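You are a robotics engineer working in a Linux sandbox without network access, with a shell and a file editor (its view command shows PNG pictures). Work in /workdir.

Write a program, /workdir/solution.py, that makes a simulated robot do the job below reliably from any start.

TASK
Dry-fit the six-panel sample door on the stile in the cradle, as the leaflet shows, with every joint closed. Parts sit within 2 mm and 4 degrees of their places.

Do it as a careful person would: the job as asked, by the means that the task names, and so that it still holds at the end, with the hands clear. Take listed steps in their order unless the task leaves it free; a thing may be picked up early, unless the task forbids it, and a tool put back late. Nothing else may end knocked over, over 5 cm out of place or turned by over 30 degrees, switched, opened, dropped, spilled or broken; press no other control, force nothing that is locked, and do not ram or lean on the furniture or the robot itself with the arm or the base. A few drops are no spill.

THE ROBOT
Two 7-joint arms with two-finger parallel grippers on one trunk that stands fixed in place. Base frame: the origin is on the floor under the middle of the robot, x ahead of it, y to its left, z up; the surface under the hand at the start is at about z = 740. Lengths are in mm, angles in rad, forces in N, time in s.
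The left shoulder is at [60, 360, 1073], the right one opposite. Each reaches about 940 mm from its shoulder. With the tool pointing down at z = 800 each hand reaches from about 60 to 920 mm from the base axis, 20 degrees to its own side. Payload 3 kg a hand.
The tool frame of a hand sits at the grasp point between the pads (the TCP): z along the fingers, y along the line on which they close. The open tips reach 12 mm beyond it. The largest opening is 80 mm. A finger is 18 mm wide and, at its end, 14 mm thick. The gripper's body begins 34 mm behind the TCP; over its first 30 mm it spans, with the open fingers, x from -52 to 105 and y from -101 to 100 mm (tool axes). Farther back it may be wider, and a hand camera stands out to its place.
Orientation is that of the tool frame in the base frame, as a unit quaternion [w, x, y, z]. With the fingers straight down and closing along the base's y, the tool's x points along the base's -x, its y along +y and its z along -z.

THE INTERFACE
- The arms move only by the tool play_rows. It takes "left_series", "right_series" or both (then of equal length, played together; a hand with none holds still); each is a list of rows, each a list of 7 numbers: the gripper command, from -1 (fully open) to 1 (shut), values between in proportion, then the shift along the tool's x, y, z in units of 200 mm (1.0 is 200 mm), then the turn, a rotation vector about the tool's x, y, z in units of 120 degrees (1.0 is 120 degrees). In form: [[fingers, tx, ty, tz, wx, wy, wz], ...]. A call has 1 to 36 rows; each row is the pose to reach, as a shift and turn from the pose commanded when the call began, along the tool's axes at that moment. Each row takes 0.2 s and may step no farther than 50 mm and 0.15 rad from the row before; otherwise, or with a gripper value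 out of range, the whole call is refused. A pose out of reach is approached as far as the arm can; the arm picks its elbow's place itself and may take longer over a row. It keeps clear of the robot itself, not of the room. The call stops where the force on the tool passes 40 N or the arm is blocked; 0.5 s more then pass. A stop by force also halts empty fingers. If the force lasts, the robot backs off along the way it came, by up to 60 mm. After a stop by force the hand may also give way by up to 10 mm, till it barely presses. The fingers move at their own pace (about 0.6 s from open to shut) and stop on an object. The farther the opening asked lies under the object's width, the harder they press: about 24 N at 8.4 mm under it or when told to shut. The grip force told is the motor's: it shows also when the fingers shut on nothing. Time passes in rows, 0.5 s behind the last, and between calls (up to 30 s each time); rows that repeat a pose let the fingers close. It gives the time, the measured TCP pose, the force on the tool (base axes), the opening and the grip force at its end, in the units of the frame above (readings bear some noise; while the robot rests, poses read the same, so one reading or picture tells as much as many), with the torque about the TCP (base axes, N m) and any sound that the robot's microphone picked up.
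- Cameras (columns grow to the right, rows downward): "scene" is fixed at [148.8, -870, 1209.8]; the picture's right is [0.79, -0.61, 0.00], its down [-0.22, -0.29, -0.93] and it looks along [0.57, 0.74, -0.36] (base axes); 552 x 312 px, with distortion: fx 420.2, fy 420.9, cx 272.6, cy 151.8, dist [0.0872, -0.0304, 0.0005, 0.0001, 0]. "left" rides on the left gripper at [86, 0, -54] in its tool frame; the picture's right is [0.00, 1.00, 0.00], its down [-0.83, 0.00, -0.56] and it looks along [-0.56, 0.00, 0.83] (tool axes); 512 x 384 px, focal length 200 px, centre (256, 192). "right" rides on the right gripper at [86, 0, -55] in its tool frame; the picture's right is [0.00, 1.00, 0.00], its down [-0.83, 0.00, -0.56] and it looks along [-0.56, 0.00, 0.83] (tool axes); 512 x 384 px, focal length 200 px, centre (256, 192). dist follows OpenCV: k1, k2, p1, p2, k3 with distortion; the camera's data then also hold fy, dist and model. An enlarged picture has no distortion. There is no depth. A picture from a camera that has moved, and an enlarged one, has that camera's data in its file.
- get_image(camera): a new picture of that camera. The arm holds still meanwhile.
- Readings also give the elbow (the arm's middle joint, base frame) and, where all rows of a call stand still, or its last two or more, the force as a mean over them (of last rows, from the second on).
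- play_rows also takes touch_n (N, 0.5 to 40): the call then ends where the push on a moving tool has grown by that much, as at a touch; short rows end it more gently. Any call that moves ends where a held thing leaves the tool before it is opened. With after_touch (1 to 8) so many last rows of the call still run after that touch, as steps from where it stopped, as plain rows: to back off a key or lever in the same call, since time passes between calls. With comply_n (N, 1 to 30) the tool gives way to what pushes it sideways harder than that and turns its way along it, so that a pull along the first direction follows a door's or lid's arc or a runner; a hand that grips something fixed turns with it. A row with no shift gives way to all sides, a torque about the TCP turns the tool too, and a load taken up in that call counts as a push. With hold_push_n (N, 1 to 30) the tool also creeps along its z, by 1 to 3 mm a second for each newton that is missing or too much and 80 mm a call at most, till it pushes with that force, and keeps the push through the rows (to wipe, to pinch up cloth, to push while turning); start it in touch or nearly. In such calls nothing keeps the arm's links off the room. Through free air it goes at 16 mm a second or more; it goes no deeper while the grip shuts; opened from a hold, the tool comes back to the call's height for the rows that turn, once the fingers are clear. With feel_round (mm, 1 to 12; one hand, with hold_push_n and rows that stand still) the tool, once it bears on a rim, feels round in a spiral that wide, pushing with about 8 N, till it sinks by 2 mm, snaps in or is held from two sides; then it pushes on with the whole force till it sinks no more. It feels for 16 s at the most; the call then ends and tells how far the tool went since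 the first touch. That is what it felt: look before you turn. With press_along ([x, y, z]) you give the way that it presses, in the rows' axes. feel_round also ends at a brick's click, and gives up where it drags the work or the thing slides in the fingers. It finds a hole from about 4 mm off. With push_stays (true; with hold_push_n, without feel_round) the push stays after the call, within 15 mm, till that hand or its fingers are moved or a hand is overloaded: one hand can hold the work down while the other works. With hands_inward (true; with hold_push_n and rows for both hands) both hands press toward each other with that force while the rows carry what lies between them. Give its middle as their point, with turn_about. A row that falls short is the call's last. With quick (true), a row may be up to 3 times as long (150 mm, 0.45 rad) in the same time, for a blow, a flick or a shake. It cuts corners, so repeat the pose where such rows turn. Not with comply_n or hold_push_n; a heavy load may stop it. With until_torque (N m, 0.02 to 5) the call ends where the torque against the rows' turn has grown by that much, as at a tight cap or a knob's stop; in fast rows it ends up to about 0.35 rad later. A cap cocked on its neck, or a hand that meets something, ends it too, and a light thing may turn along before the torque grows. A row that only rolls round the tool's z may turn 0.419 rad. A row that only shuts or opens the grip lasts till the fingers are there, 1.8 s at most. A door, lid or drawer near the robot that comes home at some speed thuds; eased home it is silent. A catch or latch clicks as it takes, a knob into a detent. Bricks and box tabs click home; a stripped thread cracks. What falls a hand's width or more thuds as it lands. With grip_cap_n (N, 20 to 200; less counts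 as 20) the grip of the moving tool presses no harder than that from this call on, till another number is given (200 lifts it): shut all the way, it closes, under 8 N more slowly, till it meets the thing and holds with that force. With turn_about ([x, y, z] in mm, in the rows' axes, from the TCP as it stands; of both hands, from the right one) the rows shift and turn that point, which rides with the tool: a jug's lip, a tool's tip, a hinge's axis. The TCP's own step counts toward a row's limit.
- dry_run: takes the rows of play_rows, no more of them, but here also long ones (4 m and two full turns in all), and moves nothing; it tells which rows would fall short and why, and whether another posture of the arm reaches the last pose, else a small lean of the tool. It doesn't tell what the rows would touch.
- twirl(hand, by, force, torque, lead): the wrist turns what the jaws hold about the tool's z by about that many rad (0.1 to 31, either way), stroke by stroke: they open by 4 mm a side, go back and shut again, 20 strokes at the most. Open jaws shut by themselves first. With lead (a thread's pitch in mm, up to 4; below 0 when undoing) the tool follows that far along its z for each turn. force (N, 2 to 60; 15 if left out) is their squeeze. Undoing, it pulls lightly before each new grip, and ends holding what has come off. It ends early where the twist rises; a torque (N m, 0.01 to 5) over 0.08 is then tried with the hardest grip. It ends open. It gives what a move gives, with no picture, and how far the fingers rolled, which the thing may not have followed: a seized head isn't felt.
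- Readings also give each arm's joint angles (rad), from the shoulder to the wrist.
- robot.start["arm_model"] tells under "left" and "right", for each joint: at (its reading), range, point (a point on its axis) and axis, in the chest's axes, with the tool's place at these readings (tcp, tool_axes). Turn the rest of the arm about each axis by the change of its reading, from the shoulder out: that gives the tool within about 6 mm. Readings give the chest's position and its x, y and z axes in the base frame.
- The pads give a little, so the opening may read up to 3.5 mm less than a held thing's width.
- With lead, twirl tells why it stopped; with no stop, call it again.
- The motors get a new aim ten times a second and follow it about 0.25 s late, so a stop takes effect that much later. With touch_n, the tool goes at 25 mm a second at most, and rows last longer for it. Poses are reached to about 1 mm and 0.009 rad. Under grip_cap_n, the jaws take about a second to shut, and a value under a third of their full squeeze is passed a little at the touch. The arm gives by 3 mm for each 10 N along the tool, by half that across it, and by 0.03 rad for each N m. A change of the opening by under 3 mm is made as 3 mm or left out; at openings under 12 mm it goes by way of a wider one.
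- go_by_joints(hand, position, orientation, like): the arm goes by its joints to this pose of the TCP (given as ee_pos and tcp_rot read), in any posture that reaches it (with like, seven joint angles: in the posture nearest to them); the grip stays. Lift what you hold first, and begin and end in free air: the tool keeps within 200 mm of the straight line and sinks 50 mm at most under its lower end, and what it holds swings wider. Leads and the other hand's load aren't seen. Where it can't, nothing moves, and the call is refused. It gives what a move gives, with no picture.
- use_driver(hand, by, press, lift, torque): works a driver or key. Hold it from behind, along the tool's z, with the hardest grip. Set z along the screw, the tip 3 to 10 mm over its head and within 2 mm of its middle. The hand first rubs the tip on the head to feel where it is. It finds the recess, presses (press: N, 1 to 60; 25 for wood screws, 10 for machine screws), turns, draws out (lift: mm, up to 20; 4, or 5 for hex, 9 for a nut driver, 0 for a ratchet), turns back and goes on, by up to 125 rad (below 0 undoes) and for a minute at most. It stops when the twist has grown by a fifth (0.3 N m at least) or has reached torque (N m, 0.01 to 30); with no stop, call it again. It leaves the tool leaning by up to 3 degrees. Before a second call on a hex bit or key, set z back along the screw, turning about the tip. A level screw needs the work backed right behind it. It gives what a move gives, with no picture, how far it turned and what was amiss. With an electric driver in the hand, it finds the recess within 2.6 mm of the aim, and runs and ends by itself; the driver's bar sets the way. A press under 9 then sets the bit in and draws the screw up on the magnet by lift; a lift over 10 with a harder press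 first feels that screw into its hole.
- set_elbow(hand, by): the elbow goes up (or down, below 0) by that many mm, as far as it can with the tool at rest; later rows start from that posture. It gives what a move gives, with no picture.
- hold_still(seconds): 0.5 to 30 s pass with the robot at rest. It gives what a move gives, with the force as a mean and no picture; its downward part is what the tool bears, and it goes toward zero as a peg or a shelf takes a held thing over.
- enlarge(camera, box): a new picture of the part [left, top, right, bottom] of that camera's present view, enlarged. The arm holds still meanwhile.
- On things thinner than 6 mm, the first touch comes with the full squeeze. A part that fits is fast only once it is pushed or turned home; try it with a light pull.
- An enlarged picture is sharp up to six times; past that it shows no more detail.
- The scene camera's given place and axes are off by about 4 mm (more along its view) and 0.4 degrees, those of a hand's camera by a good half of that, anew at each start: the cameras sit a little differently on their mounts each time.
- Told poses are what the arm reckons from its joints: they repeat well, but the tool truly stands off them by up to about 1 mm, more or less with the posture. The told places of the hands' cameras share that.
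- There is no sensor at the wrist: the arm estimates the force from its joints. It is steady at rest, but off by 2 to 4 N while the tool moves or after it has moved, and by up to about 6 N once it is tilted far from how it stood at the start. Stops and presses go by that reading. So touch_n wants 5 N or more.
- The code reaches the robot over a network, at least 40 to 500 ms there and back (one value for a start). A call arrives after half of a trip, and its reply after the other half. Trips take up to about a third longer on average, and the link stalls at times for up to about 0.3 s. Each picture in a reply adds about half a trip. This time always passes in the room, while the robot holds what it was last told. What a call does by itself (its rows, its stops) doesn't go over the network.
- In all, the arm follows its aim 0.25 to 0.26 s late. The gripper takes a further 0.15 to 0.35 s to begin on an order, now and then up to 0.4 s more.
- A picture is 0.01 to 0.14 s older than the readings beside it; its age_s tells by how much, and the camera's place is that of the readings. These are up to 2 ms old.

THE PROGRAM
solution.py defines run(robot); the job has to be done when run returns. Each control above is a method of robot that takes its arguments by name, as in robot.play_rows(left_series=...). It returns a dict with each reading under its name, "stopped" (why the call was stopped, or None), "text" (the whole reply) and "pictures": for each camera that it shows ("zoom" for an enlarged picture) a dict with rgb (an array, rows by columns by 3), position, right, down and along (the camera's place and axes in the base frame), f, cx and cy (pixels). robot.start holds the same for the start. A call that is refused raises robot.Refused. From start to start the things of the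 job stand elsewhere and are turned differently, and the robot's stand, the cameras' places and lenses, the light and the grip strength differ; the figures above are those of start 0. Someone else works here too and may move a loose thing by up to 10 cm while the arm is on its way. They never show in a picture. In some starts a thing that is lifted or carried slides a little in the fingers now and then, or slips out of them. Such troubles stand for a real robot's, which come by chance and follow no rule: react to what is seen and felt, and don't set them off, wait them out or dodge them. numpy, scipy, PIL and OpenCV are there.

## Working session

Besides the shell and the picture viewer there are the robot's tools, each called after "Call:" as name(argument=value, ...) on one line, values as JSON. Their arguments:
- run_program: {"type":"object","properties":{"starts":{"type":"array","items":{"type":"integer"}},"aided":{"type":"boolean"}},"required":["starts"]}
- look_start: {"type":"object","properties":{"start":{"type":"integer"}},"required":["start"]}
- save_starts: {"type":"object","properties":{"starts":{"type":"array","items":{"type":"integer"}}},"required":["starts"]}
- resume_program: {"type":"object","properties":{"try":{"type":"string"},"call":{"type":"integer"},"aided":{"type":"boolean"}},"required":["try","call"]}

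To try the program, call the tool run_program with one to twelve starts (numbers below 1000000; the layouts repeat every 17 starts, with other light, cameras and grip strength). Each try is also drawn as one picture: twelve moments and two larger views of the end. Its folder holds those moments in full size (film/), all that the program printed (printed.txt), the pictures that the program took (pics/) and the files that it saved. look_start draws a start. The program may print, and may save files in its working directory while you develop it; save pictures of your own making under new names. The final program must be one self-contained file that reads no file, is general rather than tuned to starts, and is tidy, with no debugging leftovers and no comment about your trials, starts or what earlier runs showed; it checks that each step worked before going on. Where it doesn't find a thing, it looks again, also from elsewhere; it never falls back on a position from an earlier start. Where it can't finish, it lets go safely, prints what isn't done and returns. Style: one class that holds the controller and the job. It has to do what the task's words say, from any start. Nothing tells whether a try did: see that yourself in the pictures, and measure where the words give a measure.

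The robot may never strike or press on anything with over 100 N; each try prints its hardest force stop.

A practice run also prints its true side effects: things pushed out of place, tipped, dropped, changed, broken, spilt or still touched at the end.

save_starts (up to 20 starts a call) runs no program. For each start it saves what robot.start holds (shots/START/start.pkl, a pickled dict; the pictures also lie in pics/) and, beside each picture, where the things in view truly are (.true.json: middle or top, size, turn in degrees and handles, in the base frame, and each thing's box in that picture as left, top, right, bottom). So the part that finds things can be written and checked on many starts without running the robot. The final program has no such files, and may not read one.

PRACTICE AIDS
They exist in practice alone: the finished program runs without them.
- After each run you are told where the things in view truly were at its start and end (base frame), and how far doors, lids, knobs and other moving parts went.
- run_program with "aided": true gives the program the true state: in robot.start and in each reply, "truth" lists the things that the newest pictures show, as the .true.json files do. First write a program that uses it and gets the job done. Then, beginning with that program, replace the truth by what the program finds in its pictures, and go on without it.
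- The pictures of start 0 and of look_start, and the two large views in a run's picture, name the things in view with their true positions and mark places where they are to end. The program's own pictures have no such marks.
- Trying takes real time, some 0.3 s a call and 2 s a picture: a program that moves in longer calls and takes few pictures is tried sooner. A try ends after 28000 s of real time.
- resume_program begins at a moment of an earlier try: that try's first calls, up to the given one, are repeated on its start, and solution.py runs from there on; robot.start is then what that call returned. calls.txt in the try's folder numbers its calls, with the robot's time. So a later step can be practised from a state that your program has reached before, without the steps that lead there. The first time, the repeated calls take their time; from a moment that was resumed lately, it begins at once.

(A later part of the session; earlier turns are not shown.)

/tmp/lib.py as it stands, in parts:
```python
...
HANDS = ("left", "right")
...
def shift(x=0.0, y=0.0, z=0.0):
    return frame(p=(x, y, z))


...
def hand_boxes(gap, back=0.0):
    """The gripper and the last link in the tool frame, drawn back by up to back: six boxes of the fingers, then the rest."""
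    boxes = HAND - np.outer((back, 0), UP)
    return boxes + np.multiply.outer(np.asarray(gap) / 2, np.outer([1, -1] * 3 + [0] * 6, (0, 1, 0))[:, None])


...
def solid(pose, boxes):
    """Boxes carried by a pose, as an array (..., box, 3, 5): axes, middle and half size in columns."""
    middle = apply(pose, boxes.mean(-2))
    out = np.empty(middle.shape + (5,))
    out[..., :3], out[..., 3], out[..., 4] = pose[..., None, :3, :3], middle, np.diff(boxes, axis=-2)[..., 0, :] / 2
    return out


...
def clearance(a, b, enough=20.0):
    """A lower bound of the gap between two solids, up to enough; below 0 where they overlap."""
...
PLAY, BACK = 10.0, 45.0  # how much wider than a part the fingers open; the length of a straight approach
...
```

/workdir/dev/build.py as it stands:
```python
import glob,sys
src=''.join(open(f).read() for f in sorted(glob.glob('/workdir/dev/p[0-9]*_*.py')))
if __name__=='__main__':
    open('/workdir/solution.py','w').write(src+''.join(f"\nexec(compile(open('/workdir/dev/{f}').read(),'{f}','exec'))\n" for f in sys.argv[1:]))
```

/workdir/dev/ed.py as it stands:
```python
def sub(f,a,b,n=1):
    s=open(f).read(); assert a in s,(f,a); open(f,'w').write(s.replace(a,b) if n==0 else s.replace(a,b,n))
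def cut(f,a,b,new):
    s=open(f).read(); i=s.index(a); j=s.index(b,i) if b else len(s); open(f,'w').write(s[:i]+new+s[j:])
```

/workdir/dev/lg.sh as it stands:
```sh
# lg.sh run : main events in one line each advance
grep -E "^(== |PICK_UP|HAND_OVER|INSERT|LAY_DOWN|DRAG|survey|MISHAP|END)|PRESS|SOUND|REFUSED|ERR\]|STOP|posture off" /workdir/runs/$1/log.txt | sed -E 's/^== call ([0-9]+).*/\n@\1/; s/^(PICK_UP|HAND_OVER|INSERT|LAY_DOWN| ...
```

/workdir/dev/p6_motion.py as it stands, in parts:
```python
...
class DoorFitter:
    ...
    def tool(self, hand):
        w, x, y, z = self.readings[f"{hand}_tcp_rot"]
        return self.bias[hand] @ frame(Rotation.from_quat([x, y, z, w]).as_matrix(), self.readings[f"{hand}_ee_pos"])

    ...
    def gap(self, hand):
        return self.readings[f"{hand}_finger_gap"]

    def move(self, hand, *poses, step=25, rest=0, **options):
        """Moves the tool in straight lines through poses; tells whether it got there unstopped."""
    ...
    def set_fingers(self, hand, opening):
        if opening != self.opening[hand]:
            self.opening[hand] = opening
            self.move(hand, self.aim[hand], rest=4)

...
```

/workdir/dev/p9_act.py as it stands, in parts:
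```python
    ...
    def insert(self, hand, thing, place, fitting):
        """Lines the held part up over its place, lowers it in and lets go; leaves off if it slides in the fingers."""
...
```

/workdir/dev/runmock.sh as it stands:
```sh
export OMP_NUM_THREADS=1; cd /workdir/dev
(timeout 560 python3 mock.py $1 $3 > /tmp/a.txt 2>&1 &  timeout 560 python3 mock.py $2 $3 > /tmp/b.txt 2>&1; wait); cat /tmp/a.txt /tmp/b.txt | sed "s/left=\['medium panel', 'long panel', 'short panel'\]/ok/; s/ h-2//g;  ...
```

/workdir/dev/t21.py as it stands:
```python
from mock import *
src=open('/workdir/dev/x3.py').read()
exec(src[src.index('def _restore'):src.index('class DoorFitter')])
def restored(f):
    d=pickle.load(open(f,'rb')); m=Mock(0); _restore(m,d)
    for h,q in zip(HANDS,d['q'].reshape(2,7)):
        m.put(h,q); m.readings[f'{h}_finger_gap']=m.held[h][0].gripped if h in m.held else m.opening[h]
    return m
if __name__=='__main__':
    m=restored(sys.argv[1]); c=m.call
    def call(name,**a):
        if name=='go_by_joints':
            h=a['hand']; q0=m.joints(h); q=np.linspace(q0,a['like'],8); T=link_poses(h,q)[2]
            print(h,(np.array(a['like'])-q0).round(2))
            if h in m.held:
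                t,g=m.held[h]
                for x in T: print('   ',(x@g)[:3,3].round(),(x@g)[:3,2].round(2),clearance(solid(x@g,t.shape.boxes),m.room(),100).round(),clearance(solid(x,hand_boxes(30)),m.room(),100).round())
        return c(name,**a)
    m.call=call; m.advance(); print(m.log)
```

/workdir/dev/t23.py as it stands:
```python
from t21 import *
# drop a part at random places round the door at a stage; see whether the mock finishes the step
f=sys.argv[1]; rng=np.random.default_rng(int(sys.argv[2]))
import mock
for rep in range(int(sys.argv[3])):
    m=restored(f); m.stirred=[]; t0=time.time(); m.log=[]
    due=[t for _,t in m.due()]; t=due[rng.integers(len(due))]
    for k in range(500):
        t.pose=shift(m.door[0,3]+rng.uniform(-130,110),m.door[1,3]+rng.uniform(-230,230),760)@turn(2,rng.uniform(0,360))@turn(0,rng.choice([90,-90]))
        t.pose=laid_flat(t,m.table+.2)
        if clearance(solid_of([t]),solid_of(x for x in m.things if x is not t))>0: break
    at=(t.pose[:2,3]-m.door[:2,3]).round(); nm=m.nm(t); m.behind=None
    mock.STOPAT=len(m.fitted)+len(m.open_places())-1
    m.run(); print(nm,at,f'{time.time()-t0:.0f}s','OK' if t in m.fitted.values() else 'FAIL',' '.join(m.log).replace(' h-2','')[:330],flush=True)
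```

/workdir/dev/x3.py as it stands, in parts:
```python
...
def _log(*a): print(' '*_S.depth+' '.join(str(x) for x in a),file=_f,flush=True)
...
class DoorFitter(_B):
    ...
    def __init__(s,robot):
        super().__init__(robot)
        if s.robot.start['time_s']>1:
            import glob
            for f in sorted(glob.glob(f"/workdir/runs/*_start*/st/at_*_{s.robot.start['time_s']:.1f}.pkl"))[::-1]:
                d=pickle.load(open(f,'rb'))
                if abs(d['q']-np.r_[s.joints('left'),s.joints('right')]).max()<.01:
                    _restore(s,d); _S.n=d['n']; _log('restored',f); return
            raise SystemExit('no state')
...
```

```bash
cd /workdir/dev; export OMP_NUM_THREADS=1; W=700 bash runmock.sh 1,3,7 2,4,0; cd /workdir; python3 dev/build.py x3.py; ls dev/PACK dev/STOP; (cd dev; timeout 3000 python3 t23.py runs/019_start64/st/at_933_1040.3.pkl 0 14 > /tmp/drop1.txt 2>&1 &)
```

```text
L1 28s legs330 left=[] | stile l1c8 lean18 aside[702 110 ] | stile l1c1 in1 | topR l0c1 in0 | friezeR l0c1 in0 | lockR l0c1 in0 | bottomR l1c1 pass pass in1 | medP r1c1 pass in1 h72 | longP r1c1 pass in2 h72 | shortP r1c1 pass in2 h72 | shortM r1c1 in1 h62 | longM l1c1 in1 h62 | drag medM r20 [-0 90 ][-0 90 ]  | medM l1c4 lean10 in1 h62 | shortP r1c1 in1 h24 | longP l1c1 in1 h24 | medP r1c1 pass in1 | stile l1c1 in1
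L3 17s legs312 left=[] | drag stile l20 [0 0 ][-20 -0 ]  | stile l1c1 aside[ 573 -157 ] | lockR l0c1 in0  | friezeR l0c1 in0 | topR l0c2 in0 | bottomR l0c1 pass pass in1 | medP r1c1 pass in1 h72 | longP r1c1 pass in2 h52 | shortP r1c1 pass in2 h72 | medM l1c1 in1 h42 | longM l1c1 in1 h62 | shortM r1c1 in1 h62 | longP r1c1 in1 h29 | medP r1c1 pass in1 | shortP r1c3 lean10 in1 h24 | stile l1c1 in1
L7 45s legs306 left=[] | drag longM l20 [ -0 240 ][ -0 240 ] !unreach !unreach !unreach !unreach !unreach !unreach !unreach  | friezeR l0c1 in0 | topR l0c1 in0 | stile l1c1 aside[576 480 ] | lockR l0c1 in0  | bottomR l0c1 in0 | medP r1c1 pass in1 h72 | longP r1c1 pass in2 h52 | shortP r1c1 pass in2 h72 | medM l1c1 in1 h42 | shortM r1c1 in1 h62 | longM l1c4 lean10 in1 h62 | shortP r1c1 in1 h24 | longP l1c1 in1 h24 | medP r1c1 pass in1 | stile l1c1 in1
L2 17s legs314 left=[] | drag topR l20 [-10 15 ][-20 30 ]  | drag friezeR l20 [0 0 ][20 0 ]  | friezeR l0c4 in0 | lockR l0c1 in0 | bottomR l0c1 in0 | topR l0c6 lean10 pass in1 | medP r1c1 pass in1 h72 | longP r1c1 pass in2 h72 | shortP r1c1 pass in2 h72 | medM l1c1 in1 h42 | longM l1c1 in1 h62 | shortM r1c1 in1 h62 | longP r1c1 in1 h29 | medP r1c1 pass in1 | shortP r1c1 in1 h24 | stile l1c3 lean10 in1
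L4 41s legs336 left=[] | lockR l0c2 aside[569 138 ] | topR l0c1 in0 | stile l1c5 lean18 aside[698 170 ] | lockR l0c1 in0 | friezeR l0c2 pass in0  | bottomR l0c1 pass pass in1 | longP l1c1 in1 h72 | medP r1c1 pass in1 h72 | shortP l1c1 pass in2 h72 | medM l1c1 in1 h42 | longM l1c1 in1 h28 | shortM l1c2 in1 h62 | medP r1c1 pass in1 | longP r1c1 pass in1 h16 | shortP r1c1 in1 h29 | stile l1c1 in1
L0 17s legs321 left=[] | stile r1c1 aside[684 -49 ]  | drag bottomR l20 [ -0 150 ][-40 150 ]  | drag friezeR l20 [0 0 ][-20 -0 ]  | drag lockR l20 [-10 15 ][-20 30 ]  | lockR l1c1 aside[644 516 ] | friezeR r1c1 in1 | lockR l1c1 in1 | bottomR l0c1 in0 | topR r0c1 in0 | shortP r1c1 in1 h72 | medP r1c1 pass in2 h72 | longP r1c1 pass in2 h72 | shortM r1c1 in1 h62 | medM l1c1 in1 h62 | longM r1c1 in1 h62 | shortP r1c1 in1 h16 | longP r1c1 in1 h24 | medP r1c1 pass in1 h24 | stile l1c1 in1
dev/PACK
ls: cannot access 'dev/STOP': No such file or directory
```

Call:
run_program(starts=[52,53,54,55,58], aided=true)

```text
start 52: the program ran to its end; ended at 2496 s after 2236 calls; force stops 0; side effects: none; picture: runs/020_start52/film.png
truly, at the start (base frame, mm): door stile middle [715.0, 100.0, 756.0], turned -90.0 degrees; bottom door rail middle [870.0, 540.0, 768.0], turned 5.0 degrees; lock door rail middle [844.0, 376.0, 751.0], turned -95.0 degrees; frieze door rail middle [537.0, 235.0, 751.0], turned -100.0 degrees; top door rail middle [607.0, 580.0, 751.0], turned 107.0 degrees; medium raised panel middle [665.0, -195.0, 779.0], turned -90.0 degrees; medium raised panel middle [665.0, -315.0, 779.0], turned -90.0 degrees; medium muntin middle [545.0, -255.0, 753.0], turned -89.0 degrees; long raised panel middle [590.0, -210.0, 779.0], turned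 -90.0 degrees; long raised panel middle [740.0, -300.0, 779.0], turned -90.0 degrees; long muntin middle [544.0, 326.0, 753.0], turned -79.0 degrees; short raised panel middle [590.0, -330.0, 779.0], turned -90.0 degrees; short raised panel middle [740.0, -180.0, 779.0], turned -90.0 degrees; short muntin middle [569.0, -21.0, 753.0], turned -138.0 degrees; door stile middle [658.0, 100.0, 756.0], turned -91.0 degrees; panel holder middle [665.0, -255.0, 754.0], turned -90.0 degrees
truly, at the end (base frame, mm): door stile middle [819.0, 100.0, 926.0], turned -90.0 degrees; bottom door rail middle [820.0, 271.0, 847.0], turned -90.0 degrees; lock door rail middle [820.0, 141.0, 847.0], turned 90.0 degrees; frieze door rail middle [820.0, -9.0, 847.0], turned 90.0 degrees; top door rail middle [820.0, -85.0, 847.0], turned -90.0 degrees; medium raised panel middle [820.0, 204.0, 809.0], turned 90.0 degrees; medium raised panel middle [820.0, 203.0, 884.0], turned 90.0 degrees; medium muntin middle [820.0, 203.0, 846.0], turned -90.0 degrees; long raised panel middle [820.0, 62.0, 884.0], turned -90.0 degrees; long raised panel middle [820.0, 63.0, 809.0], turned -90.0 degrees; long muntin middle [820.0, 63.0, 846.0], turned 90.0 degrees; short raised panel middle [820.0, -47.0, 809.0], turned 90.0 degrees; short raised panel middle [820.0, -47.0, 884.0], turned -90.0 degrees; short muntin middle [820.0, -47.0, 846.0], turned 91.0 degrees; door stile middle [820.0, 100.0, 768.0], turned -90.0 degrees; rail holder middle [680.0, 445.0, 754.0], turned -90.0 degrees
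Trouble: the right arm was stopped on its way.
The door is fitted.

start 53: the program ran to its end; ended at 1762 s after 1833 calls; force stops 0; side effects: none; picture: runs/020_start53/film.png
truly, at the start (base frame, mm): door stile middle [709.0, 124.0, 756.0], turned -92.0 degrees; bottom door rail middle [638.0, 467.0, 779.0], turned 71.0 degrees; lock door rail middle [715.0, 648.0, 751.0], turned 72.0 degrees; frieze door rail middle [912.0, 433.0, 751.0], turned -9.0 degrees; top door rail middle [882.0, 339.0, 757.0], turned 71.0 degrees; medium raised panel middle [764.0, -236.0, 779.0], turned -121.0 degrees; medium raised panel middle [702.0, -339.0, 779.0], turned -121.0 degrees; medium muntin middle [626.0, 78.0, 753.0], turned -177.0 degrees; long raised panel middle [692.0, -211.0, 779.0], turned -121.0 degrees; long raised panel middle [774.0, -365.0, 779.0], turned -121.0 degrees; long muntin middle [613.0, 293.0, 753.0], turned -5.0 degrees; short raised panel middle [630.0, -314.0, 779.0], turned -121.0 degrees; short raised panel middle [836.0, -262.0, 779.0], turned -121.0 degrees; short muntin middle [585.0, 208.0, 753.0], turned 100.0 degrees; door stile middle [820.0, 100.0, 768.0], turned -90.0 degrees; panel holder middle [733.0, -288.0, 754.0], turned -121.0 degrees
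truly, at the end (base frame, mm): door stile middle [820.0, 100.0, 926.0], turned -90.0 degrees; bottom door rail middle [820.0, 271.0, 847.0], turned -90.0 degrees; lock door rail middle [820.0, 140.0, 847.0], turned -90.0 degrees; frieze door rail middle [820.0, -9.0, 847.0], turned 89.0 degrees; top door rail middle [820.0, -85.0, 847.0], turned -90.0 degrees; medium raised panel middle [820.0, 203.0, 884.0], turned -90.0 degrees; medium raised panel middle [820.0, 203.0, 809.0], turned 90.0 degrees; medium muntin middle [820.0, 203.0, 846.0], turned 90.0 degrees; long raised panel middle [820.0, 62.0, 884.0], turned -90.0 degrees; long raised panel middle [820.0, 63.0, 809.0], turned 90.0 degrees; long muntin middle [820.0, 63.0, 846.0], turned -90.0 degrees; short raised panel middle [820.0, -47.0, 809.0], turned 91.0 degrees; short raised panel middle [820.0, -47.0, 884.0], turned -90.0 degrees; short muntin middle [820.0, -47.0, 846.0], turned 91.0 degrees; door stile middle [820.0, 100.0, 768.0], turned -90.0 degrees; rail holder middle [696.0, 441.0, 754.0], turned -90.0 degrees
The door is fitted.

start 54: the program ran to its end; ended at 2505 s after 1905 calls; force stops 0; side effects: none; picture: runs/020_start54/film.png
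truly, at the start (base frame, mm): door stile middle [759.0, 83.0, 756.0], turned -86.0 degrees; bottom door rail middle [563.0, 500.0, 751.0], turned -174.0 degrees; lock door rail middle [785.0, 295.0, 787.0], turned -131.0 degrees; frieze door rail middle [658.0, 315.0, 751.0], turned -62.0 degrees; top door rail middle [837.0, 549.0, 751.0], turned 8.0 degrees; medium raised panel middle [760.0, -241.0, 779.0], turned -105.0 degrees; medium raised panel middle [728.0, -357.0, 779.0], turned -105.0 degrees; medium muntin middle [611.0, 125.0, 753.0], turned 51.0 degrees; long raised panel middle [684.0, -236.0, 779.0], turned -105.0 degrees; long raised panel middle [804.0, -363.0, 779.0], turned -105.0 degrees; long muntin middle [628.0, 233.0, 753.0], turned 27.0 degrees; short raised panel middle [652.0, -352.0, 779.0], turned -105.0 degrees; short raised panel middle [836.0, -247.0, 779.0], turned -105.0 degrees; short muntin middle [658.0, -62.0, 753.0], turned 86.0 degrees; door stile middle [820.0, 100.0, 768.0], turned -90.0 degrees; rail holder middle [680.0, 445.0, 754.0], turned -90.0 degrees
truly, at the end (base frame, mm): door stile middle [820.0, 99.0, 926.0], turned -90.0 degrees; bottom door rail middle [820.0, 270.0, 847.0], turned -90.0 degrees; lock door rail middle [820.0, 140.0, 847.0], turned 90.0 degrees; frieze door rail middle [820.0, -9.0, 847.0], turned 90.0 degrees; top door rail middle [820.0, -85.0, 847.0], turned -90.0 degrees; medium raised panel middle [820.0, 202.0, 884.0], turned 91.0 degrees; medium raised panel middle [820.0, 202.0, 809.0], turned 90.0 degrees; medium muntin middle [820.0, 203.0, 846.0], turned 90.0 degrees; long raised panel middle [820.0, 63.0, 884.0], turned -90.0 degrees; long raised panel middle [820.0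, 63.0, 809.0], turned 90.0 degrees; long muntin middle [820.0, 63.0, 846.0], turned 90.0 degrees; short raised panel middle [820.0, -48.0, 809.0], turned 90.0 degrees; short raised panel middle [820.0, -46.0, 884.0], turned -90.0 degrees; short muntin middle [820.0, -47.0, 846.0], turned 90.0 degrees; door stile middle [820.0, 100.0, 768.0], turned -90.0 degrees; rail holder middle [680.0, 445.0, 754.0], turned -90.0 degrees
Trouble: the right hand met something.
The door is fitted.

start 55: the program ran to its end; ended at 2050 s after 1993 calls; force stops 3, the hardest at 44 N; side effects: none; picture: runs/020_start55/film.png
truly, at the start (base frame, mm): door stile middle [755.0, 150.0, 756.0], turned -93.0 degrees; bottom door rail middle [716.0, 626.0, 751.0], turned 87.0 degrees; lock door rail middle [903.0, 434.0, 751.0], turned -111.0 degrees; frieze door rail middle [781.0, 668.0, 751.0], turned -105.0 degrees; top door rail middle [587.0, 340.0, 751.0], turned -83.0 degrees; medium raised panel middle [726.0, -177.0, 779.0], turned -128.0 degrees; medium raised panel middle [652.0, -272.0, 779.0], turned -128.0 degrees; medium muntin middle [632.0, 219.0, 753.0], turned -106.0 degrees; long raised panel middle [658.0, -143.0, 779.0], turned -128.0 degrees; long raised panel middle [721.0, -306.0, 779.0], turned -128.0 degrees; long muntin middle [656.0, 81.0, 753.0], turned 129.0 degrees; short raised panel middle [584.0, -237.0, 779.0], turned -128.0 degrees; short raised panel middle [795.0, -212.0, 779.0], turned -128.0 degrees; short muntin middle [585.0, -25.0, 753.0], turned -111.0 degrees; door stile middle [820.0, 150.0, 768.0], turned -90.0 degrees; panel holder middle [689.0, -224.0, 754.0], turned -128.0 degrees
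truly, at the end (base frame, mm): door stile middle [820.0, 150.0, 926.0], turned -90.0 degrees; bottom door rail middle [821.0, 322.0, 847.0], turned -90.0 degrees; lock door rail middle [820.0, 192.0, 847.0], turned 90.0 degrees; frieze door rail middle [820.0, 42.0, 847.0], turned -90.0 degrees; top door rail middle [820.0, -34.0, 847.0], turned -91.0 degrees; medium raised panel middle [820.0, 253.0, 809.0], turned 90.0 degrees; medium raised panel middle [821.0, 254.0, 884.0], turned -90.0 degrees; medium muntin middle [821.0, 254.0, 846.0], turned -90.0 degrees; long raised panel middle [820.0, 114.0, 809.0], turned 90.0 degrees; long raised panel middle [820.0, 113.0, 884.0], turned -90.0 degrees; long muntin middle [820.0, 113.0, 846.0], turned -90.0 degrees; short raised panel middle [820.0, 4.0, 809.0], turned 90.0 degrees; short raised panel middle [820.0, 3.0, 884.0], turned -90.0 degrees; short muntin middle [820.0, 5.0, 846.0], turned -90.0 degrees; door stile middle [820.0, 150.0, 768.0], turned -90.0 degrees; rail holder middle [680.0, 495.0, 754.0], turned -90.0 degrees
Trouble: the right hand met something.
Trouble: the right arm was stopped on its way.
Trouble: the right arm was stopped on its way.
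The door is fitted.

start 58: the program ran to its end; ended at 2291 s after 2140 calls; force stops 0; side effects: none; picture: runs/020_start58/film.png
truly, at the start (base frame, mm): door stile middle [715.0, 100.0, 756.0], turned -90.0 degrees; bottom door rail middle [552.0, 209.0, 751.0], turned 58.0 degrees; lock door rail middle [666.0, 237.0, 751.0], turned -8.0 degrees; frieze door rail middle [570.0, 521.0, 751.0], turned 132.0 degrees; top door rail middle [697.0, 580.0, 751.0], turned -116.0 degrees; medium raised panel middle [665.0, -195.0, 779.0], turned -90.0 degrees; medium raised panel middle [665.0, -315.0, 779.0], turned -90.0 degrees; medium muntin middle [593.0, 87.0, 753.0], turned -133.0 degrees; long raised panel middle [590.0, -210.0, 779.0], turned -90.0 degrees; long raised panel middle [740.0, -300.0, 779.0], turned -90.0 degrees; long muntin middle [878.0, 72.0, 753.0], turned -84.0 degrees; short raised panel middle [590.0, -330.0, 779.0], turned -90.0 degrees; short raised panel middle [740.0, -180.0, 779.0], turned -90.0 degrees; short muntin middle [664.0, 67.0, 753.0], turned -92.0 degrees; door stile middle [820.0, 100.0, 768.0], turned -90.0 degrees; panel holder middle [665.0, -255.0, 754.0], turned -90.0 degrees
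truly, at the end (base frame, mm): door stile middle [819.0, 100.0, 926.0], turned -90.0 degrees; bottom door rail middle [819.0, 271.0, 847.0], turned -90.0 degrees; lock door rail middle [819.0, 141.0, 847.0], turned -90.0 degrees; frieze door rail middle [820.0, -8.0, 847.0], turned -90.0 degrees; top door rail middle [820.0, -84.0, 847.0], turned -90.0 degrees; medium raised panel middle [819.0, 203.0, 809.0], turned 90.0 degrees; medium raised panel middle [820.0, 203.0, 884.0], turned 90.0 degrees; medium muntin middle [819.0, 203.0, 846.0], turned -90.0 degrees; long raised panel middle [820.0, 62.0, 884.0], turned -89.0 degrees; long raised panel middle [820.0, 62.0, 809.0], turned -90.0 degrees; long muntin middle [820.0, 62.0, 846.0], turned -90.0 degrees; short raised panel middle [820.0, -46.0, 809.0], turned 90.0 degrees; short raised panel middle [819.0, -47.0, 884.0], turned -89.0 degrees; short muntin middle [820.0, -47.0, 846.0], turned -90.0 degrees; door stile middle [820.0, 100.0, 768.0], turned -90.0 degrees; rail holder middle [680.0, 445.0, 754.0], turned -90.0 degrees
The door is fitted.
```

```bash
cd /workdir; for s in 52 53 54 55 58; do echo "--- $s"; bash dev/lg.sh 020_start$s; done; cat /tmp/drop1.txt
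```

```text
--- 52
 @0 survey | @267 pk l stile lay l stile | @398 pk l stile | @421 in l stile | @488 pk l topR | @512 in l topR | @564 pk l friezeR | @588 in l friezeR | @630 pk l lockR | @658 in l lockR | @701 pk l bottomR | @729 ho l bottomR | @766 ho r bottomR #792 go_by_joints right {} F [-2.0, -3.0, -0.9] [ 653.1 -156.8  916. ] STOP stopped (right hand): th posture off [ 0.25  0.37  0.01 -0.17  0.5   0.03  0.94] MISHAP the right arm was stopped on its way | @792 in l bottomR | @804 in l bottomR | @872 pk r medP | @898 ho r medP | @934 in l medP | @1022 pk r longP | @1048 ho r longP | @1084 in l longP | @1157 pk r shortP | @1181 ho r shortP | @1200 ho r shortP | @1240 in l shortP | @1250 in l shortP | @1333 pk r shortM | @1354 in r shortM | @1423 pk l longM | @1450 in l longM | @1524 DRAG r medM stop5 | @1542 survey pk r medM | @1619 ho r medM | @1657 in l medM | @1742 pk l longP | @1770 in l longP | @1799 in l longP | @1882 pk r shortP | @1907 in r shortP | @1976 pk r medP | @2000 ho r medP | @2035 in l medP | @2108 pk l stile | @2132 in l stile END real 2533 cpu 167 MB 517 
--- 53
 @0 survey | @148 DRAG l friezeR stop5 | @232 survey DRAG l friezeR stop5 | @329 survey pk l topR | @401 in l topR | @448 pk l lockR | @475 in l lockR | @519 pk l bottomR | @547 in l bottomR | @599 pk l friezeR | @624 in l friezeR refused | @661 pk r medP | @689 ho r medP | @726 in l medP | @798 pk r longP | @821 ho r longP | @856 in l longP | @911 pk r shortP | @939 ho r shortP | @974 in l shortP | @1046 pk l medM | @1073 in l medM | @1164 pk l longM | @1187 in l longM | @1272 pk r shortM | @1298 in r shortM | @1367 pk r longP | @1392 in r longP | @1462 pk r medP | @1485 ho r medP | @1521 in l medP | @1595 pk r shortP | @1622 in r shortP | @1705 pk r stile | @1726 in r stile END real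 2029 cpu 107 MB 469 
--- 54
 @0 survey | @147 pk l stile lay l stile | @247 survey pk l lockR | @330 in l lockR | @382 pk l friezeR | @407 in l friezeR | @444 pk l topR | @470 ho l topR | @508 in r topR | @557 pk l bottomR | @581 ho l bottomR | @617 ho r bottomR #643 play_rows right {} F [-1.3, 0.9, 1.2] [ 654.  -118.6  901.2] STOP stopped in row 4 (right hand) MISHAP the right hand met something | @643 in l bottomR | @656 in l bottomR | @708 pk r medP | @734 ho r medP | @768 in l medP | @855 pk r longP | @878 ho r longP | @911 in l longP | @965 pk r shortP | @992 ho r shortP | @1030 in l shortP | @1118 pk l medM | @1145 in l medM | @1235 pk r shortM | @1262 in r shortM | @1329 pk l longM | @1353 in l longM | @1447 pk r longP | @1473 in r longP | @1542 pk r medP | @1566 ho r medP | @1601 in l medP | @1672 pk r shortP | @1696 in r shortP | @1779 pk l stile ERR stile ov106 | @1807 in l stile END real 2506 cpu 111 MB 434 
--- 55
 @0 survey | @142 pk l lockR lay l lockR stop8 | @256 pk l topR | @281 in l topR | @333 pk l stile lay l stile stop8 | @370 pk l lockR | @393 in l lockR | @438 pk l friezeR | @466 in l friezeR | @492 ho l friezeR | @534 in r friezeR | @599 survey pk l bottomR | @675 ho l bottomR | @711 ho r bottomR #739 play_rows right {} F [-2.3, 2.1, 0.3] [ 646.5 -102.1  892.5] STOP stopped in row 4 (right hand) MISHAP the right hand met something | @739 in l bottomR #740 go_by_joints right {} F [1.5, -0.2, -0.3] [ 656.6 -106.7  911.8] STOP stopped (right hand): the posture off [ 0.24  0.31  0.07  0.23 -0.14 -0.33  0.37] MISHAP the right arm was stopped on its way | @740 in l bottomR #741 go_by_joints right {} F [0.3, -4.7, 4.1] [ 667.1 -115.7  929.8] STOP stopped (right hand): the  MISHAP the right arm was stopped on its way | @741 lay l bottomR stop8 | @756 pk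 l bottomR | @778 in l bottomR | @831 pk l longP | @852 in l longP | @935 pk r medP | @958 ho r medP | @993 in l medP | @1065 pk r shortP | @1093 ho r shortP | @1129 in l shortP | @1186 pk l medM | @1213 in l medM refused refused refused | @1291 pk l longM | @1314 in l longM | @1400 pk l shortM | @1424 in l shortM | @1492 pk r medP | @1519 ho r medP | @1555 in l medP | @1629 pk r longP | @1654 ho r longP | @1689 in l longP | @1775 pk r shortP | @1800 in r shortP | @1869 pk l stile | @1893 in l stile END real 2270 cpu 115 MB 463 
--- 58
 @0 survey | @148 pk r stile lay r stile | @250 DRAG l longM stop5 | @271 survey DRAG l longM stop5 | @351 survey pk l friezeR | @422 in l friezeR | @464 pk l bottomR | @494 in l bottomR | @546 survey pk l topR | @631 in l topR | @682 DRAG l lockR stop5 | @699 survey pk l lockR | @783 in l lockR | @827 pk r medP | @848 ho r medP | @880 in l medP | @968 pk r longP | @994 ho r longP | @1030 in l longP | @1081 pk r shortP | @1108 ho r shortP | @1146 in l shortP | @1217 pk l medM | @1244 in l medM | @1336 pk l longM | @1358 in l longM | @1456 DRAG l shortM stop5 | @1473 survey pk r shortM | @1547 in r shortM | @1629 pk r shortP | @1656 in r shortP | @1724 pk l longP | @1751 in l longP | @1817 pk r medP | @1837 ho r medP | @1870 in l medP stop9 | @2017 pk r stile | @2042 in r stile END real 2349 cpu 135 MB 424 
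topR [-98. 102.] 2s OK | drag topR l20 [0. 0.][20. -0.]  | topR l0c1 pass in1 | bottomR l0c1 in0
bottomR [ 93. -27.] 65s FAIL | topR l0c1 in0 S S
bottomR [  92. -108.] 40s FAIL | topR l0c1 in0 S S
bottomR [ 77. 175.] 2s OK | drag bottomR l20 [  0. 150.][-60. 150.]  | topR l0c1 in0 | bottomR l0c1 in0
topR [64. -5.] 18s OK | lockR l1c1 aside[636. 637.] | drag topR l20 [  1. 240.][  1. 240.]  | topR l0c5 lean10 in0 | lockR l1c1 in1 | bottomR l0c1 in0
bottomR [101. 138.] 18s OK | lockR l1c1 aside[793. 555.] | drag bottomR l20 [  0. 180.][-60. 180.]  | lockR l1c1 in1 | topR l0c1 in0 | bottomR l0c2 in0
topR [109. 129.] 3s OK | drag topR l20 [-20.  90.][-40. 180.]  | bottomR l0c1 in0  | topR l0c5 lean10 in0
bottomR [77. 30.] 14s OK | lockR l1c1 aside[793. 555.] | drag bottomR l20 [  1. 300.][-39. 300.]  | lockR l1c1 in1 | topR l0c1 in0 | bottomR l0c2 in0
topR [103.  79.] 18s OK | lockR l1c1 aside[636. 637.] | drag topR l20 [-20.  75.][-40. 150.]  | lockR l1c1 in1 | bottomR l0c1 in0  | topR l0c4 lean10 pass in1
topR [  96. -110.] 172s FAIL | bottomR l0c1 in0  S S
bottomR [105. -37.] 96s FAIL | topR l0c1 in0 S S
topR [107. 146.] 2s OK | drag topR l0 [ 0. 90.][ 0. 90.]  | topR l0c2 in0 | bottomR l0c1 in0
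bottomR [ 83. 176.] 4s OK | drag bottomR l20 [-10.  45.][-20.  90.]  | topR l0c1 in0 | bottomR l0c3 pass pass in1
topR [96. 23.] 89s FAIL | bottomR l0c1 in0  S S
```

```bash
cd /workdir; for s in 52 54 55; do echo "--- $s"; grep -B22 -A6 -m1 "MISHAP" runs/020_start$s/log.txt | grep -v "^==" | cut -c1-260; done; grep -h REFUSED runs/020*/log.txt | cut -c1-400
```

```text
--- 52
 LET_GO left gap43.6 grip29 F[1.9, 3.5, 3.1]
 SEAT_HOME lockR from 0.3
  see lockR (819.6 141.0 846.3|-90.0 0.0 -0.2) [true [820.0, 140.0, 847.0] y90.0 t0] d 1.0/0.2 cam 2.4 sh0.95 ov29 0s
PICK_UP left bottomR ax1 at[21.  0.  0.] z[ 0.3  0.  -1. ] c0.6 lean0
 see bottomR (870.7 539.8 767.7|-140.5 -89.9 -35.9) [true [870.0, 540.0, 768.0] y5.0 t90] d 0.7/0.4 cam 0.0 sh0.99 ov30 0s
 CLOSE_ON left bottomR
  #717 play_rows left {'touch_n': 10} F [0.0, 0.2, -0.4] [869.7 539.7 792.3] 
HAND_OVER left bottomR ax0 at[ 0.  0. 35.] z[ 0.  -0.9 -0.5] c4.9
 see bottomR (634.7 65.5 873.1|89.1 -63.5 62.5) [true [635.0, 65.0, 873.0] y89.0 t78] d 1.1/0.4 cam 1.8 0.4 sh0.94 ov31,32 0s
 CLOSE_ON right bottomR
  #751 play_rows right {'touch_n': 10} F [-1.7, -2.9, -0.4] [665.9  48.2 881.9] 
 LET_GO left gap21.8 grip30 F[0.2, -0.1, 0.0]
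HAND_OVER right bottomR ax1 at[-21.  -0. -17.] z[0.9 0.  0.5] c0.8
 see bottomR (663.0 -56.0 882.2|-23.6 39.1 107.1) [true [664.0, -56.0, 883.0] y-24.0 t103] d 0.5/0.4 cam 0.1 0.6 sh0.98 ov33,34 0s
 CLOSE_ON left bottomR
  #786 play_rows left {'touch_n': 10} F [0.2, 0.9, -0.7] [656.5 -33.2 901.3] 
 LET_GO right gap55.8 grip29 F[-0.8, -0.7, -1.1]
 #792 go_by_joints right {} F [-2.0, -3.0, -0.9] [ 653.1 -156.8  916. ] STOP stopped (right hand): the held thing left the tool; the commanded pose is now the measured one
 posture off [ 0.25  0.37  0.01 -0.17  0.5   0.03  0.94]
MISHAP the right arm was stopped on its way
INSERT left bottomR ax1 at[-21.  -0. -17.] z[-0.  -0.9 -0.5] c0.6 rel0
 see bottomR (820.1 270.6 892.3|-89.6 0.3 -179.9) [true [820.0, 271.0, 894.0] y-90.0 t179] d 7.7/0.4 cam 1.1 sh0.90 ov35 0s
INSERT left bottomR ax1 at[-21.   0. -24.] z[-0.  -0.9 -0.5] c0.6 rel0
 see bottomR (821.3 271.3 870.3|-90.1 0.6 -179.2) [true [820.0, 271.0, 872.0] y-90.0 t180] d 1.6/1.0 cam 1.2 1.0 sh0.93 ov36,37 0s
--- 54
 #544 play_rows right {'touch_n': 9} F [-2.8, -0.4, 5.4] [820.6 -87.  866.4] 
 LET_GO right gap21.7 grip20 F[-2.8, -0.4, 5.4]
 SEAT_HOME topR from 0.1
  see topR (820.8 -83.7 846.6|-89.4 0.1 1.0) [true [820.0, -84.0, 847.0] y-90.0 t180] d 0.8/1.2 cam 1.4 sh0.94 ov25 0s
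PICK_UP left bottomR ax0 at[  0.  -4. -52.] z[-0. -0. -1.] c1.3 lean0
 see bottomR (563.2 500.7 751.5|-174.1 -0.1 -90.1) [true [563.0, 500.0, 751.0] y-174.0 t90] d 0.8/0.3 cam 0.9 sh0.99 ov26 0s
 CLOSE_ON left bottomR
  #569 play_rows left {'touch_n': 10} F [-0.7, -0.4, 0.7] [558.1 552.6 759.4] 
HAND_OVER left bottomR ax0 at[ 0.  0. 17.] z[ 0.  -0.9 -0.5] c4.7
 see bottomR (650.0 52.0 901.6|176.0 -3.7 -25.3) [true [650.0, 51.0, 903.0] y176.0 t154] d 1.2/0.5 cam 0.5 0.4 sh0.87 ov27,28 1s
 CLOSE_ON right bottomR
  #602 play_rows right {'touch_n': 10} F [-5.1, 1.8, 3.1] [650.6  40.9 917. ] 
 LET_GO left gap55.9 grip20 F[1.4, -0.1, 1.6]
HAND_OVER right bottomR ax1 at[-21.  -0. -17.] z[0.9 0.  0.5] c0.8
 see bottomR (657.5 -63.2 879.0|-23.7 39.3 106.4) [true [657.0, -64.0, 879.0] y-24.0 t77] d 1.6/0.7 cam 1.0 0.7 sh0.88 ov29,30 1s
 CLOSE_ON left bottomR
  #636 play_rows left {'touch_n': 10} F [-1.4, -0.1, 0.9] [650.8 -40.7 898.4] 
 LET_GO right gap55.9 grip20 F[-1.0, 1.1, 2.0]
  #643 play_rows right {} F [-1.3, 0.9, 1.2] [ 654.  -118.6  901.2] STOP stopped in row 4 (right hand): the held thing left the tool; the commanded pose is now the measured one
MISHAP the right hand met something
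INSERT left bottomR ax1 at[-21.  -0. -17.] z[ 0.  -0.9 -0.5] c0.6 rel0
 see bottomR (820.9 273.2 894.4|-89.8 2.9 179.9) [true [820.0, 273.0, 895.0] y-90.0 t3] d 6.8/3.0 cam 1.2 sh0.79 ov31 1s
INSERT left bottomR ax1 at[-21.  -0. -22.] z[-0.  -0.9 -0.5] c0.6 rel0
 see bottomR (821.2 272.1 871.0|-89.9 0.2 179.9) [true [820.0, 271.0, 872.0] y-90.0 t0] d 1.3/0.5 cam 0.8 1.2 sh0.94 ov32,33 0s
--- 55
 SEAT_HOME friezeR from -0.0
  see friezeR (820.6 42.1 844.8|-89.9 0.1 -0.4) [true [820.0, 43.0, 847.0] y-91.0 t0] d 0.7/0.4 cam 1.4 sh0.95 ov30 0s
survey (array([781.78, 667.35, 749.66]),)
lacking [] rail holder[680 495 753] cradle[820 150 766] panel holder[ 690 -225  753] stile[552 291 756] stile[820 150 766] leaflet[1010 -144  877] lockR[820 191 845] topR[820 -34 845] longM[656  81 752] longP[ 658 -143  777] bottomR[716 626 750] longP[ 721 -30
PICK_UP left bottomR ax0 at[  0.  -4. -52.] z[-0.  0. -1.] c1.3 lean0
 see bottomR (715.9 626.6 750.8|86.9 -0.3 -89.8) [true [716.0, 626.0, 751.0] y87.0 t90] d 0.7/0.3 cam 0.7 sh0.99 ov31 0s
 CLOSE_ON left bottomR
  #663 play_rows left {'touch_n': 10} F [-0.6, -0.7, 0.4] [768.  623.7 758. ] 
HAND_OVER left bottomR ax0 at[ 0.  0. 17.] z[ 0.  -0.9 -0.5] c4.8
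 see bottomR (650.7 52.5 901.2|176.8 -4.2 -25.4) [true [651.0, 53.0, 903.0] y177.0 t154] d 1.3/0.6 cam 0.2 0.6 sh0.96 ov32,33 0s
 CLOSE_ON right bottomR
  #696 play_rows right {'touch_n': 10} F [2.2, -1.8, 2.1] [651.2  42.1 916.9] 
 LET_GO left gap55.7 grip37 F[0.8, -0.6, 2.6]
HAND_OVER right bottomR ax1 at[-21.  -0. -17.] z[0.9 0.  0.5] c0.9
 see bottomR (657.6 -63.6 879.3|-23.0 38.9 108.0) [true [658.0, -64.0, 880.0] y-23.0 t76] d 0.8/0.7 cam 1.2 1.2 sh0.92 ov34,35 0s
 CLOSE_ON left bottomR
  #733 play_rows left {'touch_n': 10} F [-0.1, -0.3, 1.4] [650.3 -41.4 898.7] 
 LET_GO right gap55.9 grip37 F[0.2, 0.4, 2.2]
  #739 play_rows right {} F [-2.3, 2.1, 0.3] [ 646.5 -102.1  892.5] STOP stopped in row 4 (right hand): the force on the tool passed its limit at 40 N (the readings are from after the
MISHAP the right hand met something
INSERT left bottomR ax1 at[-21.  -0. -17.] z[ 0.  -0.9 -0.5] c0.7 rel0
 #740 go_by_joints right {} F [1.5, -0.2, -0.3] [ 656.6 -106.7  911.8] STOP stopped (right hand): the force on the tool passed its limit at 40 N (the readings are from after the stop); t
 posture off [ 0.24  0.31  0.07  0.23 -0.14 -0.33  0.37]
MISHAP the right arm was stopped on its way
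 #626 REFUSED go_by_joints it found no way there; nothing moved left [ 0.38  0.91 -0.17  0.98 -0.6   0.73  0.84] other [ 506. -574. 1136.]
 #1251 REFUSED go_by_joints it found no way there; nothing moved right [ 0.68  0.64 -0.13  1.5  -0.53  0.47 -1.42] other [820. 253. 934.]
 #1253 REFUSED go_by_joints it found no way there; nothing moved right [ 0.52  0.62 -0.02  1.39  0.15  0.38 -1.15] other [820. 253. 934.]
 #1255 REFUSED go_by_joints it found no way there; nothing moved right [ 0.62  0.76  0.04  1.37  0.19  0.4  -1.27] other [820. 253. 934.]
```

```bash
cd /workdir; cat > dev/xb.py <<'E'
_lg=DoorFitter.let_go
def _snap(s,tag):
    for cam in('left','right'):
        r=s.robot.get_image(camera=cam); cv2.imwrite(f'{tag}_{cam}.png',r['pictures'][cam]['rgb'][...,::-1])
    import json
    C=s.robot.start['pictures'].get('scene') or s.robot.get_image(camera='scene')['pictures']['scene']
    p=s.tool('left')[:3,3]-C['position']; u=C['cx']+C['f']*(p@C['right'])/(p@C['along']); v=C['cy']+C['f']*(p@C['down'])/(p@C['along'])
    r=s.robot.enlarge(camera='scene',box=[int(u-60),int(v-45),int(u+60),int(v+45)]); cv2.imwrite(f'{tag}_scene.png',r['pictures']['zoom']['rgb'][...,::-1])
    _log(tag,{h:(s.gap(h),s.readings[h+'_grasp_force'],s.readings[h+'_ft_force']) for h in HANDS},'clear',clearance(solid(s.tool('left'),hand_boxes(s.gap('left'))),solid(s.tool('right'),hand_boxes(s.gap('right')))))
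    pickle.dump(dict(tools={h:s.tool(h) for h in HANDS},gaps={h:s.gap(h) for h in HANDS},part=[t.pose for t,_ in s.held.values()]),open(f'{tag}.pkl','wb'))
def let_go(s,hand):
    _snap(s,'a')
    thing,_=s.held.pop(hand); s.set_fingers(hand,min(thing.gripped+PLAY,80)); _snap(s,'b')
    for k in range(4):
        ok=s.move(hand,s.aim[hand]@shift(z=-8),step=3,touch_n=12); _log(ok,s.readings['text'][:400]); _snap(s,f'c{k}')
    raise SystemExit('done')
DoorFitter.let_go=let_go
E
python3 dev/build.py x3.py xb.py
```

```text
(no output)
```

Call:
resume_program(try="020_start55", call=711, aided=true)

```text
start 55: the program ran to its end; ended at 728 s after 0 calls; force stops 0; side effects: sd rail bottom is still touched; picture: runs/021_start55/film.png
truly, at the start (base frame, mm): door stile middle [755.0, 150.0, 756.0], turned -93.0 degrees; bottom door rail middle [716.0, 626.0, 751.0], turned 87.0 degrees; lock door rail middle [903.0, 434.0, 751.0], turned -111.0 degrees; frieze door rail middle [781.0, 668.0, 751.0], turned -105.0 degrees; top door rail middle [587.0, 340.0, 751.0], turned -83.0 degrees; medium raised panel middle [726.0, -177.0, 779.0], turned -128.0 degrees; medium raised panel middle [652.0, -272.0, 779.0], turned -128.0 degrees; medium muntin middle [632.0, 219.0, 753.0], turned -106.0 degrees; long raised panel middle [658.0, -143.0, 779.0], turned -128.0 degrees; long raised panel middle [721.0, -306.0, 779.0], turned -128.0 degrees; long muntin middle [656.0, 81.0, 753.0], turned 129.0 degrees; short raised panel middle [584.0, -237.0, 779.0], turned -128.0 degrees; short raised panel middle [795.0, -212.0, 779.0], turned -128.0 degrees; short muntin middle [585.0, -25.0, 753.0], turned -111.0 degrees; door stile middle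 [820.0, 150.0, 768.0], turned -90.0 degrees; panel holder middle [689.0, -224.0, 754.0], turned -128.0 degrees
truly, at the end (base frame, mm): door stile middle [552.0, 291.0, 756.0], turned -90.0 degrees; bottom door rail middle [651.0, 53.0, 903.0], turned 177.0 degrees; lock door rail middle [820.0, 192.0, 847.0], turned 90.0 degrees; frieze door rail middle [820.0, 43.0, 847.0], turned -91.0 degrees; top door rail middle [820.0, -33.0, 847.0], turned -90.0 degrees; medium raised panel middle [726.0, -177.0, 779.0], turned -128.0 degrees; medium raised panel middle [652.0, -272.0, 779.0], turned -128.0 degrees; medium muntin middle [632.0, 219.0, 753.0], turned -106.0 degrees; long raised panel middle [658.0, -143.0, 779.0], turned -128.0 degrees; long raised panel middle [721.0, -306.0, 779.0], turned -128.0 degrees; long muntin middle [656.0, 81.0, 753.0], turned 129.0 degrees; short raised panel middle [584.0, -237.0, 779.0], turned -128.0 degrees; short raised panel middle [795.0, -212.0, 779.0], turned -128.0 degrees; short muntin middle [585.0, -25.0, 753.0], turned -111.0 degrees; door stile middle [820.0, 150.0, 768.0], turned -90.0 degrees; panel holder middle [689.0, -224.0, 754.0], turned -128.0 degrees
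```

```bash
cd /workdir; cat runs/021_start55/log.txt runs/021_start55/printed.txt | tail; ls runs/020_start55/st | grep at_7; sed -n 708,716p runs/020_start55/calls.txt; head -3 runs/020_start55/calls.txt
```

```text
no state
END real 427 cpu 1 MB 93
at_711_726.7.pkl
at_739_758.8.pkl
at_740_761.3.pkl
at_741_762.9.pkl
at_756_781.6.pkl
at_778_804.7.pkl
708 727.1 s enlarge
709 727.3 s enlarge
710 727.5 s enlarge
711 727.7 s enlarge
712 728.8 s go_by_joints
713 732.8 s go_by_joints
714 733.9 s go_by_joints
715 736.0 s play_rows
716 737.3 s go_by_joints
1 2.3 s go_by_joints
2 3.9 s go_by_joints
3 5.2 s go_by_joints
```

```bash
cd /workdir/dev; python3 - <<'E'
import sys; sys.path.insert(0,'/workdir/dev')
from ed import *
sub('x3.py','''            for f in sorted(glob.glob(f"/workdir/runs/*_start*/st/at_*_{s.robot.start['time_s']:.1f}.pkl"))[::-1]:
''','''            for f in sorted(f for f in glob.glob("/workdir/runs/*_start*/st/at_*.pkl") if abs(float(f.split('_')[-1][:-4])-s.robot.start['time_s'])<4)[::-1]:
''')
E
cd ..; python3 dev/build.py x3.py xb.py
```

```text
(no output)
```

Call:
resume_program(try="020_start55", call=711, aided=true)

```text
start 55: the program ran to its end; ended at 766 s after 54 calls; force stops 0; side effects: sd rail bottom is still touched; picture: runs/022_start55/film.png
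truly, at the start (base frame, mm): door stile middle [755.0, 150.0, 756.0], turned -93.0 degrees; bottom door rail middle [716.0, 626.0, 751.0], turned 87.0 degrees; lock door rail middle [903.0, 434.0, 751.0], turned -111.0 degrees; frieze door rail middle [781.0, 668.0, 751.0], turned -105.0 degrees; top door rail middle [587.0, 340.0, 751.0], turned -83.0 degrees; medium raised panel middle [726.0, -177.0, 779.0], turned -128.0 degrees; medium raised panel middle [652.0, -272.0, 779.0], turned -128.0 degrees; medium muntin middle [632.0, 219.0, 753.0], turned -106.0 degrees; long raised panel middle [658.0, -143.0, 779.0], turned -128.0 degrees; long raised panel middle [721.0, -306.0, 779.0], turned -128.0 degrees; long muntin middle [656.0, 81.0, 753.0], turned 129.0 degrees; short raised panel middle [584.0, -237.0, 779.0], turned -128.0 degrees; short raised panel middle [795.0, -212.0, 779.0], turned -128.0 degrees; short muntin middle [585.0, -25.0, 753.0], turned -111.0 degrees; door stile middle [820.0, 150.0, 768.0], turned -90.0 degrees; panel holder middle [689.0, -224.0, 754.0], turned -128.0 degrees
truly, at the end (base frame, mm): door stile middle [552.0, 291.0, 756.0], turned -90.0 degrees; bottom door rail middle [656.0, -76.0, 890.0], turned -24.0 degrees; lock door rail middle [820.0, 192.0, 847.0], turned 90.0 degrees; frieze door rail middle [820.0, 43.0, 847.0], turned -91.0 degrees; top door rail middle [820.0, -33.0, 847.0], turned -90.0 degrees; medium raised panel middle [726.0, -177.0, 779.0], turned -128.0 degrees; medium raised panel middle [652.0, -272.0, 779.0], turned -128.0 degrees; medium muntin middle [632.0, 219.0, 753.0], turned -106.0 degrees; long raised panel middle [658.0, -143.0, 779.0], turned -128.0 degrees; long raised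 panel middle [721.0, -306.0, 779.0], turned -128.0 degrees; long muntin middle [656.0, 81.0, 753.0], turned 129.0 degrees; short raised panel middle [584.0, -237.0, 779.0], turned -128.0 degrees; short raised panel middle [795.0, -212.0, 779.0], turned -128.0 degrees; short muntin middle [585.0, -25.0, 753.0], turned -111.0 degrees; door stile middle [820.0, 150.0, 768.0], turned -90.0 degrees; panel holder middle [689.0, -224.0, 754.0], turned -128.0 degrees
```

```bash
cd /workdir; cat runs/022_start55/log.txt | cut -c1-520; ls runs/022_start55
```

```text
restored /workdir/runs/020_start55/st/at_711_726.7.pkl
== call 711 t=728 real=0 fitted=4
HAND_OVER right bottomR ax1 at[-21.  -0. -17.] z[0.9 0.  0.5] c0.9
 see bottomR (658.2 -63.6 879.1|-23.3 39.3 107.5) [true [658.0, -63.0, 880.0] y-23.0 t77] d 1.3/0.7 cam 1.3 1.1 sh0.96 ov1,2 1s
 CLOSE_ON left bottomR
  #732 play_rows left {'touch_n': 10} F [0.0, -0.4, 1.7] [651.5 -41.1 898.7] 
 a {'left': (21.6, 36.4, [-1.2, -0.8, 3.1]), 'right': (55.9, 36.8, [0.9, -0.8, -0.4])} clear 13.61264098100035
 b {'left': (21.6, 36.9, [-1.3, -0.7, 3.2]), 'right': (55.9, 36.8, [1.0, -0.9, -0.4])} clear 13.61264098100035
 #738 play_rows right {'touch_n': 12} F [0.8, 7.1, -4.9] [648.5 -83.7 878.5] 
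 True time_s: 759.0
left_ee_pos: [650.5, -45.7, 901.1]
left_tcp_rot: [0.405, 0.868, 0.28, 0.067]
left_ft_force: [-2.3, -6.4, 7.2]
left_ft_torque: [-0.04, 0.04, 0.12]
left_finger_gap: 21.6
left_grasp_force: 37.5
left_joint angles: [-0.236, 0.887, 0.792, 1.951, -0.602, -0.115, -1.744]
left_elbow: [347.0, 368.0, 1228.1]
right_ee_pos: [648.8, -82.8, 879.5]
right_tcp_rot: [0.143, -0.363, 0.795, 0.464]
right_
 c0 {'left': (21.6, 37.5, [-2.3, -6.4, 7.2]), 'right': (55.9, 36.8, [0.8, 7.1, -4.9])} clear 13.546755559322463
 #739 play_rows right {'touch_n': 12} F [2.1, 14.6, -8.6] [647.7 -86.4 881.4] 
 True time_s: 761.0
left_ee_pos: [649.6, -48.3, 903.6]
left_tcp_rot: [0.408, 0.867, 0.28, 0.067]
left_ft_force: [-1.7, -13.4, 10.9]
left_ft_torque: [-0.04, 0.05, 0.4]
left_finger_gap: 21.6
left_grasp_force: 37.3
left_joint angles: [-0.23, 0.883, 0.792, 1.951, -0.599, -0.119, -1.74]
left_elbow: [346.9, 367.0, 1229.1]
right_ee_pos: [648.0, -85.5, 882.4]
right_tcp_rot: [0.142, -0.364, 0.796, 0.462]
right_f
 c1 {'left': (21.6, 37.3, [-1.7, -13.4, 10.9]), 'right': (55.9, 36.9, [2.1, 14.6, -8.6])} clear 13.553630962720566
 #740 play_rows right {'touch_n': 12} F [1.4, 20.2, -12.7] [647.2 -89.6 883.8] 
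 True time_s: 763.1
left_ee_pos: [648.9, -51.1, 905.5]
left_tcp_rot: [0.411, 0.865, 0.28, 0.066]
left_ft_force: [-1.8, -18.8, 14.1]
left_ft_torque: [-0.12, 0.1, 0.46]
left_finger_gap: 21.6
left_grasp_force: 37.4
left_joint angles: [-0.23, 0.885, 0.798, 1.95, -0.599, -0.122, -1.738]
left_elbow: [346.8, 367.0, 1227.9]
right_ee_pos: [647.5, -88.7, 884.8]
right_tcp_rot: [0.141, -0.364, 0.796, 0.462]
right_f
 c2 {'left': (21.6, 37.4, [-1.8, -18.8, 14.1]), 'right': (55.9, 36.8, [1.4, 20.2, -12.7])} clear 14.090807929326965
 #741 play_rows right {'touch_n': 12} F [0.0, 25.4, -15.8] [646.9 -93.4 886.7] 
 True time_s: 765.1
left_ee_pos: [648.8, -53.9, 907.5]
left_tcp_rot: [0.415, 0.863, 0.279, 0.066]
left_ft_force: [-0.7, -24.4, 17.8]
left_ft_torque: [-0.46, 0.13, 0.48]
left_finger_gap: 21.9
left_grasp_force: 37.0
left_joint angles: [-0.23, 0.89, 0.803, 1.946, -0.599, -0.129, -1.738]
left_elbow: [348.0, 366.1, 1227.1]
right_ee_pos: [647.3, -92.5, 887.7]
right_tcp_rot: [0.141, -0.365, 0.795, 0.463]
right
 c3 {'left': (21.9, 37.0, [-0.7, -24.4, 17.8]), 'right': (55.9, 36.8, [0.0, 25.4, -15.8])} clear 15.61458683361172
done
END real 57 cpu 3 MB 151
a.pkl
a_left.png
a_right.png
a_scene.png
b.pkl
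b_left.png
b_right.png
b_scene.png
c0.pkl
c0_left.png
c0_right.png
c0_scene.png
c1.pkl
c1_left.png
c1_right.png
c1_scene.png
c2.pkl
c2_left.png
c2_right.png
c2_scene.png
c3.pkl
c3_left.png
c3_right.png
c3_scene.png
calls.txt
film
film.png
log.txt
ov
pics
printed.txt
solution.py
st
```

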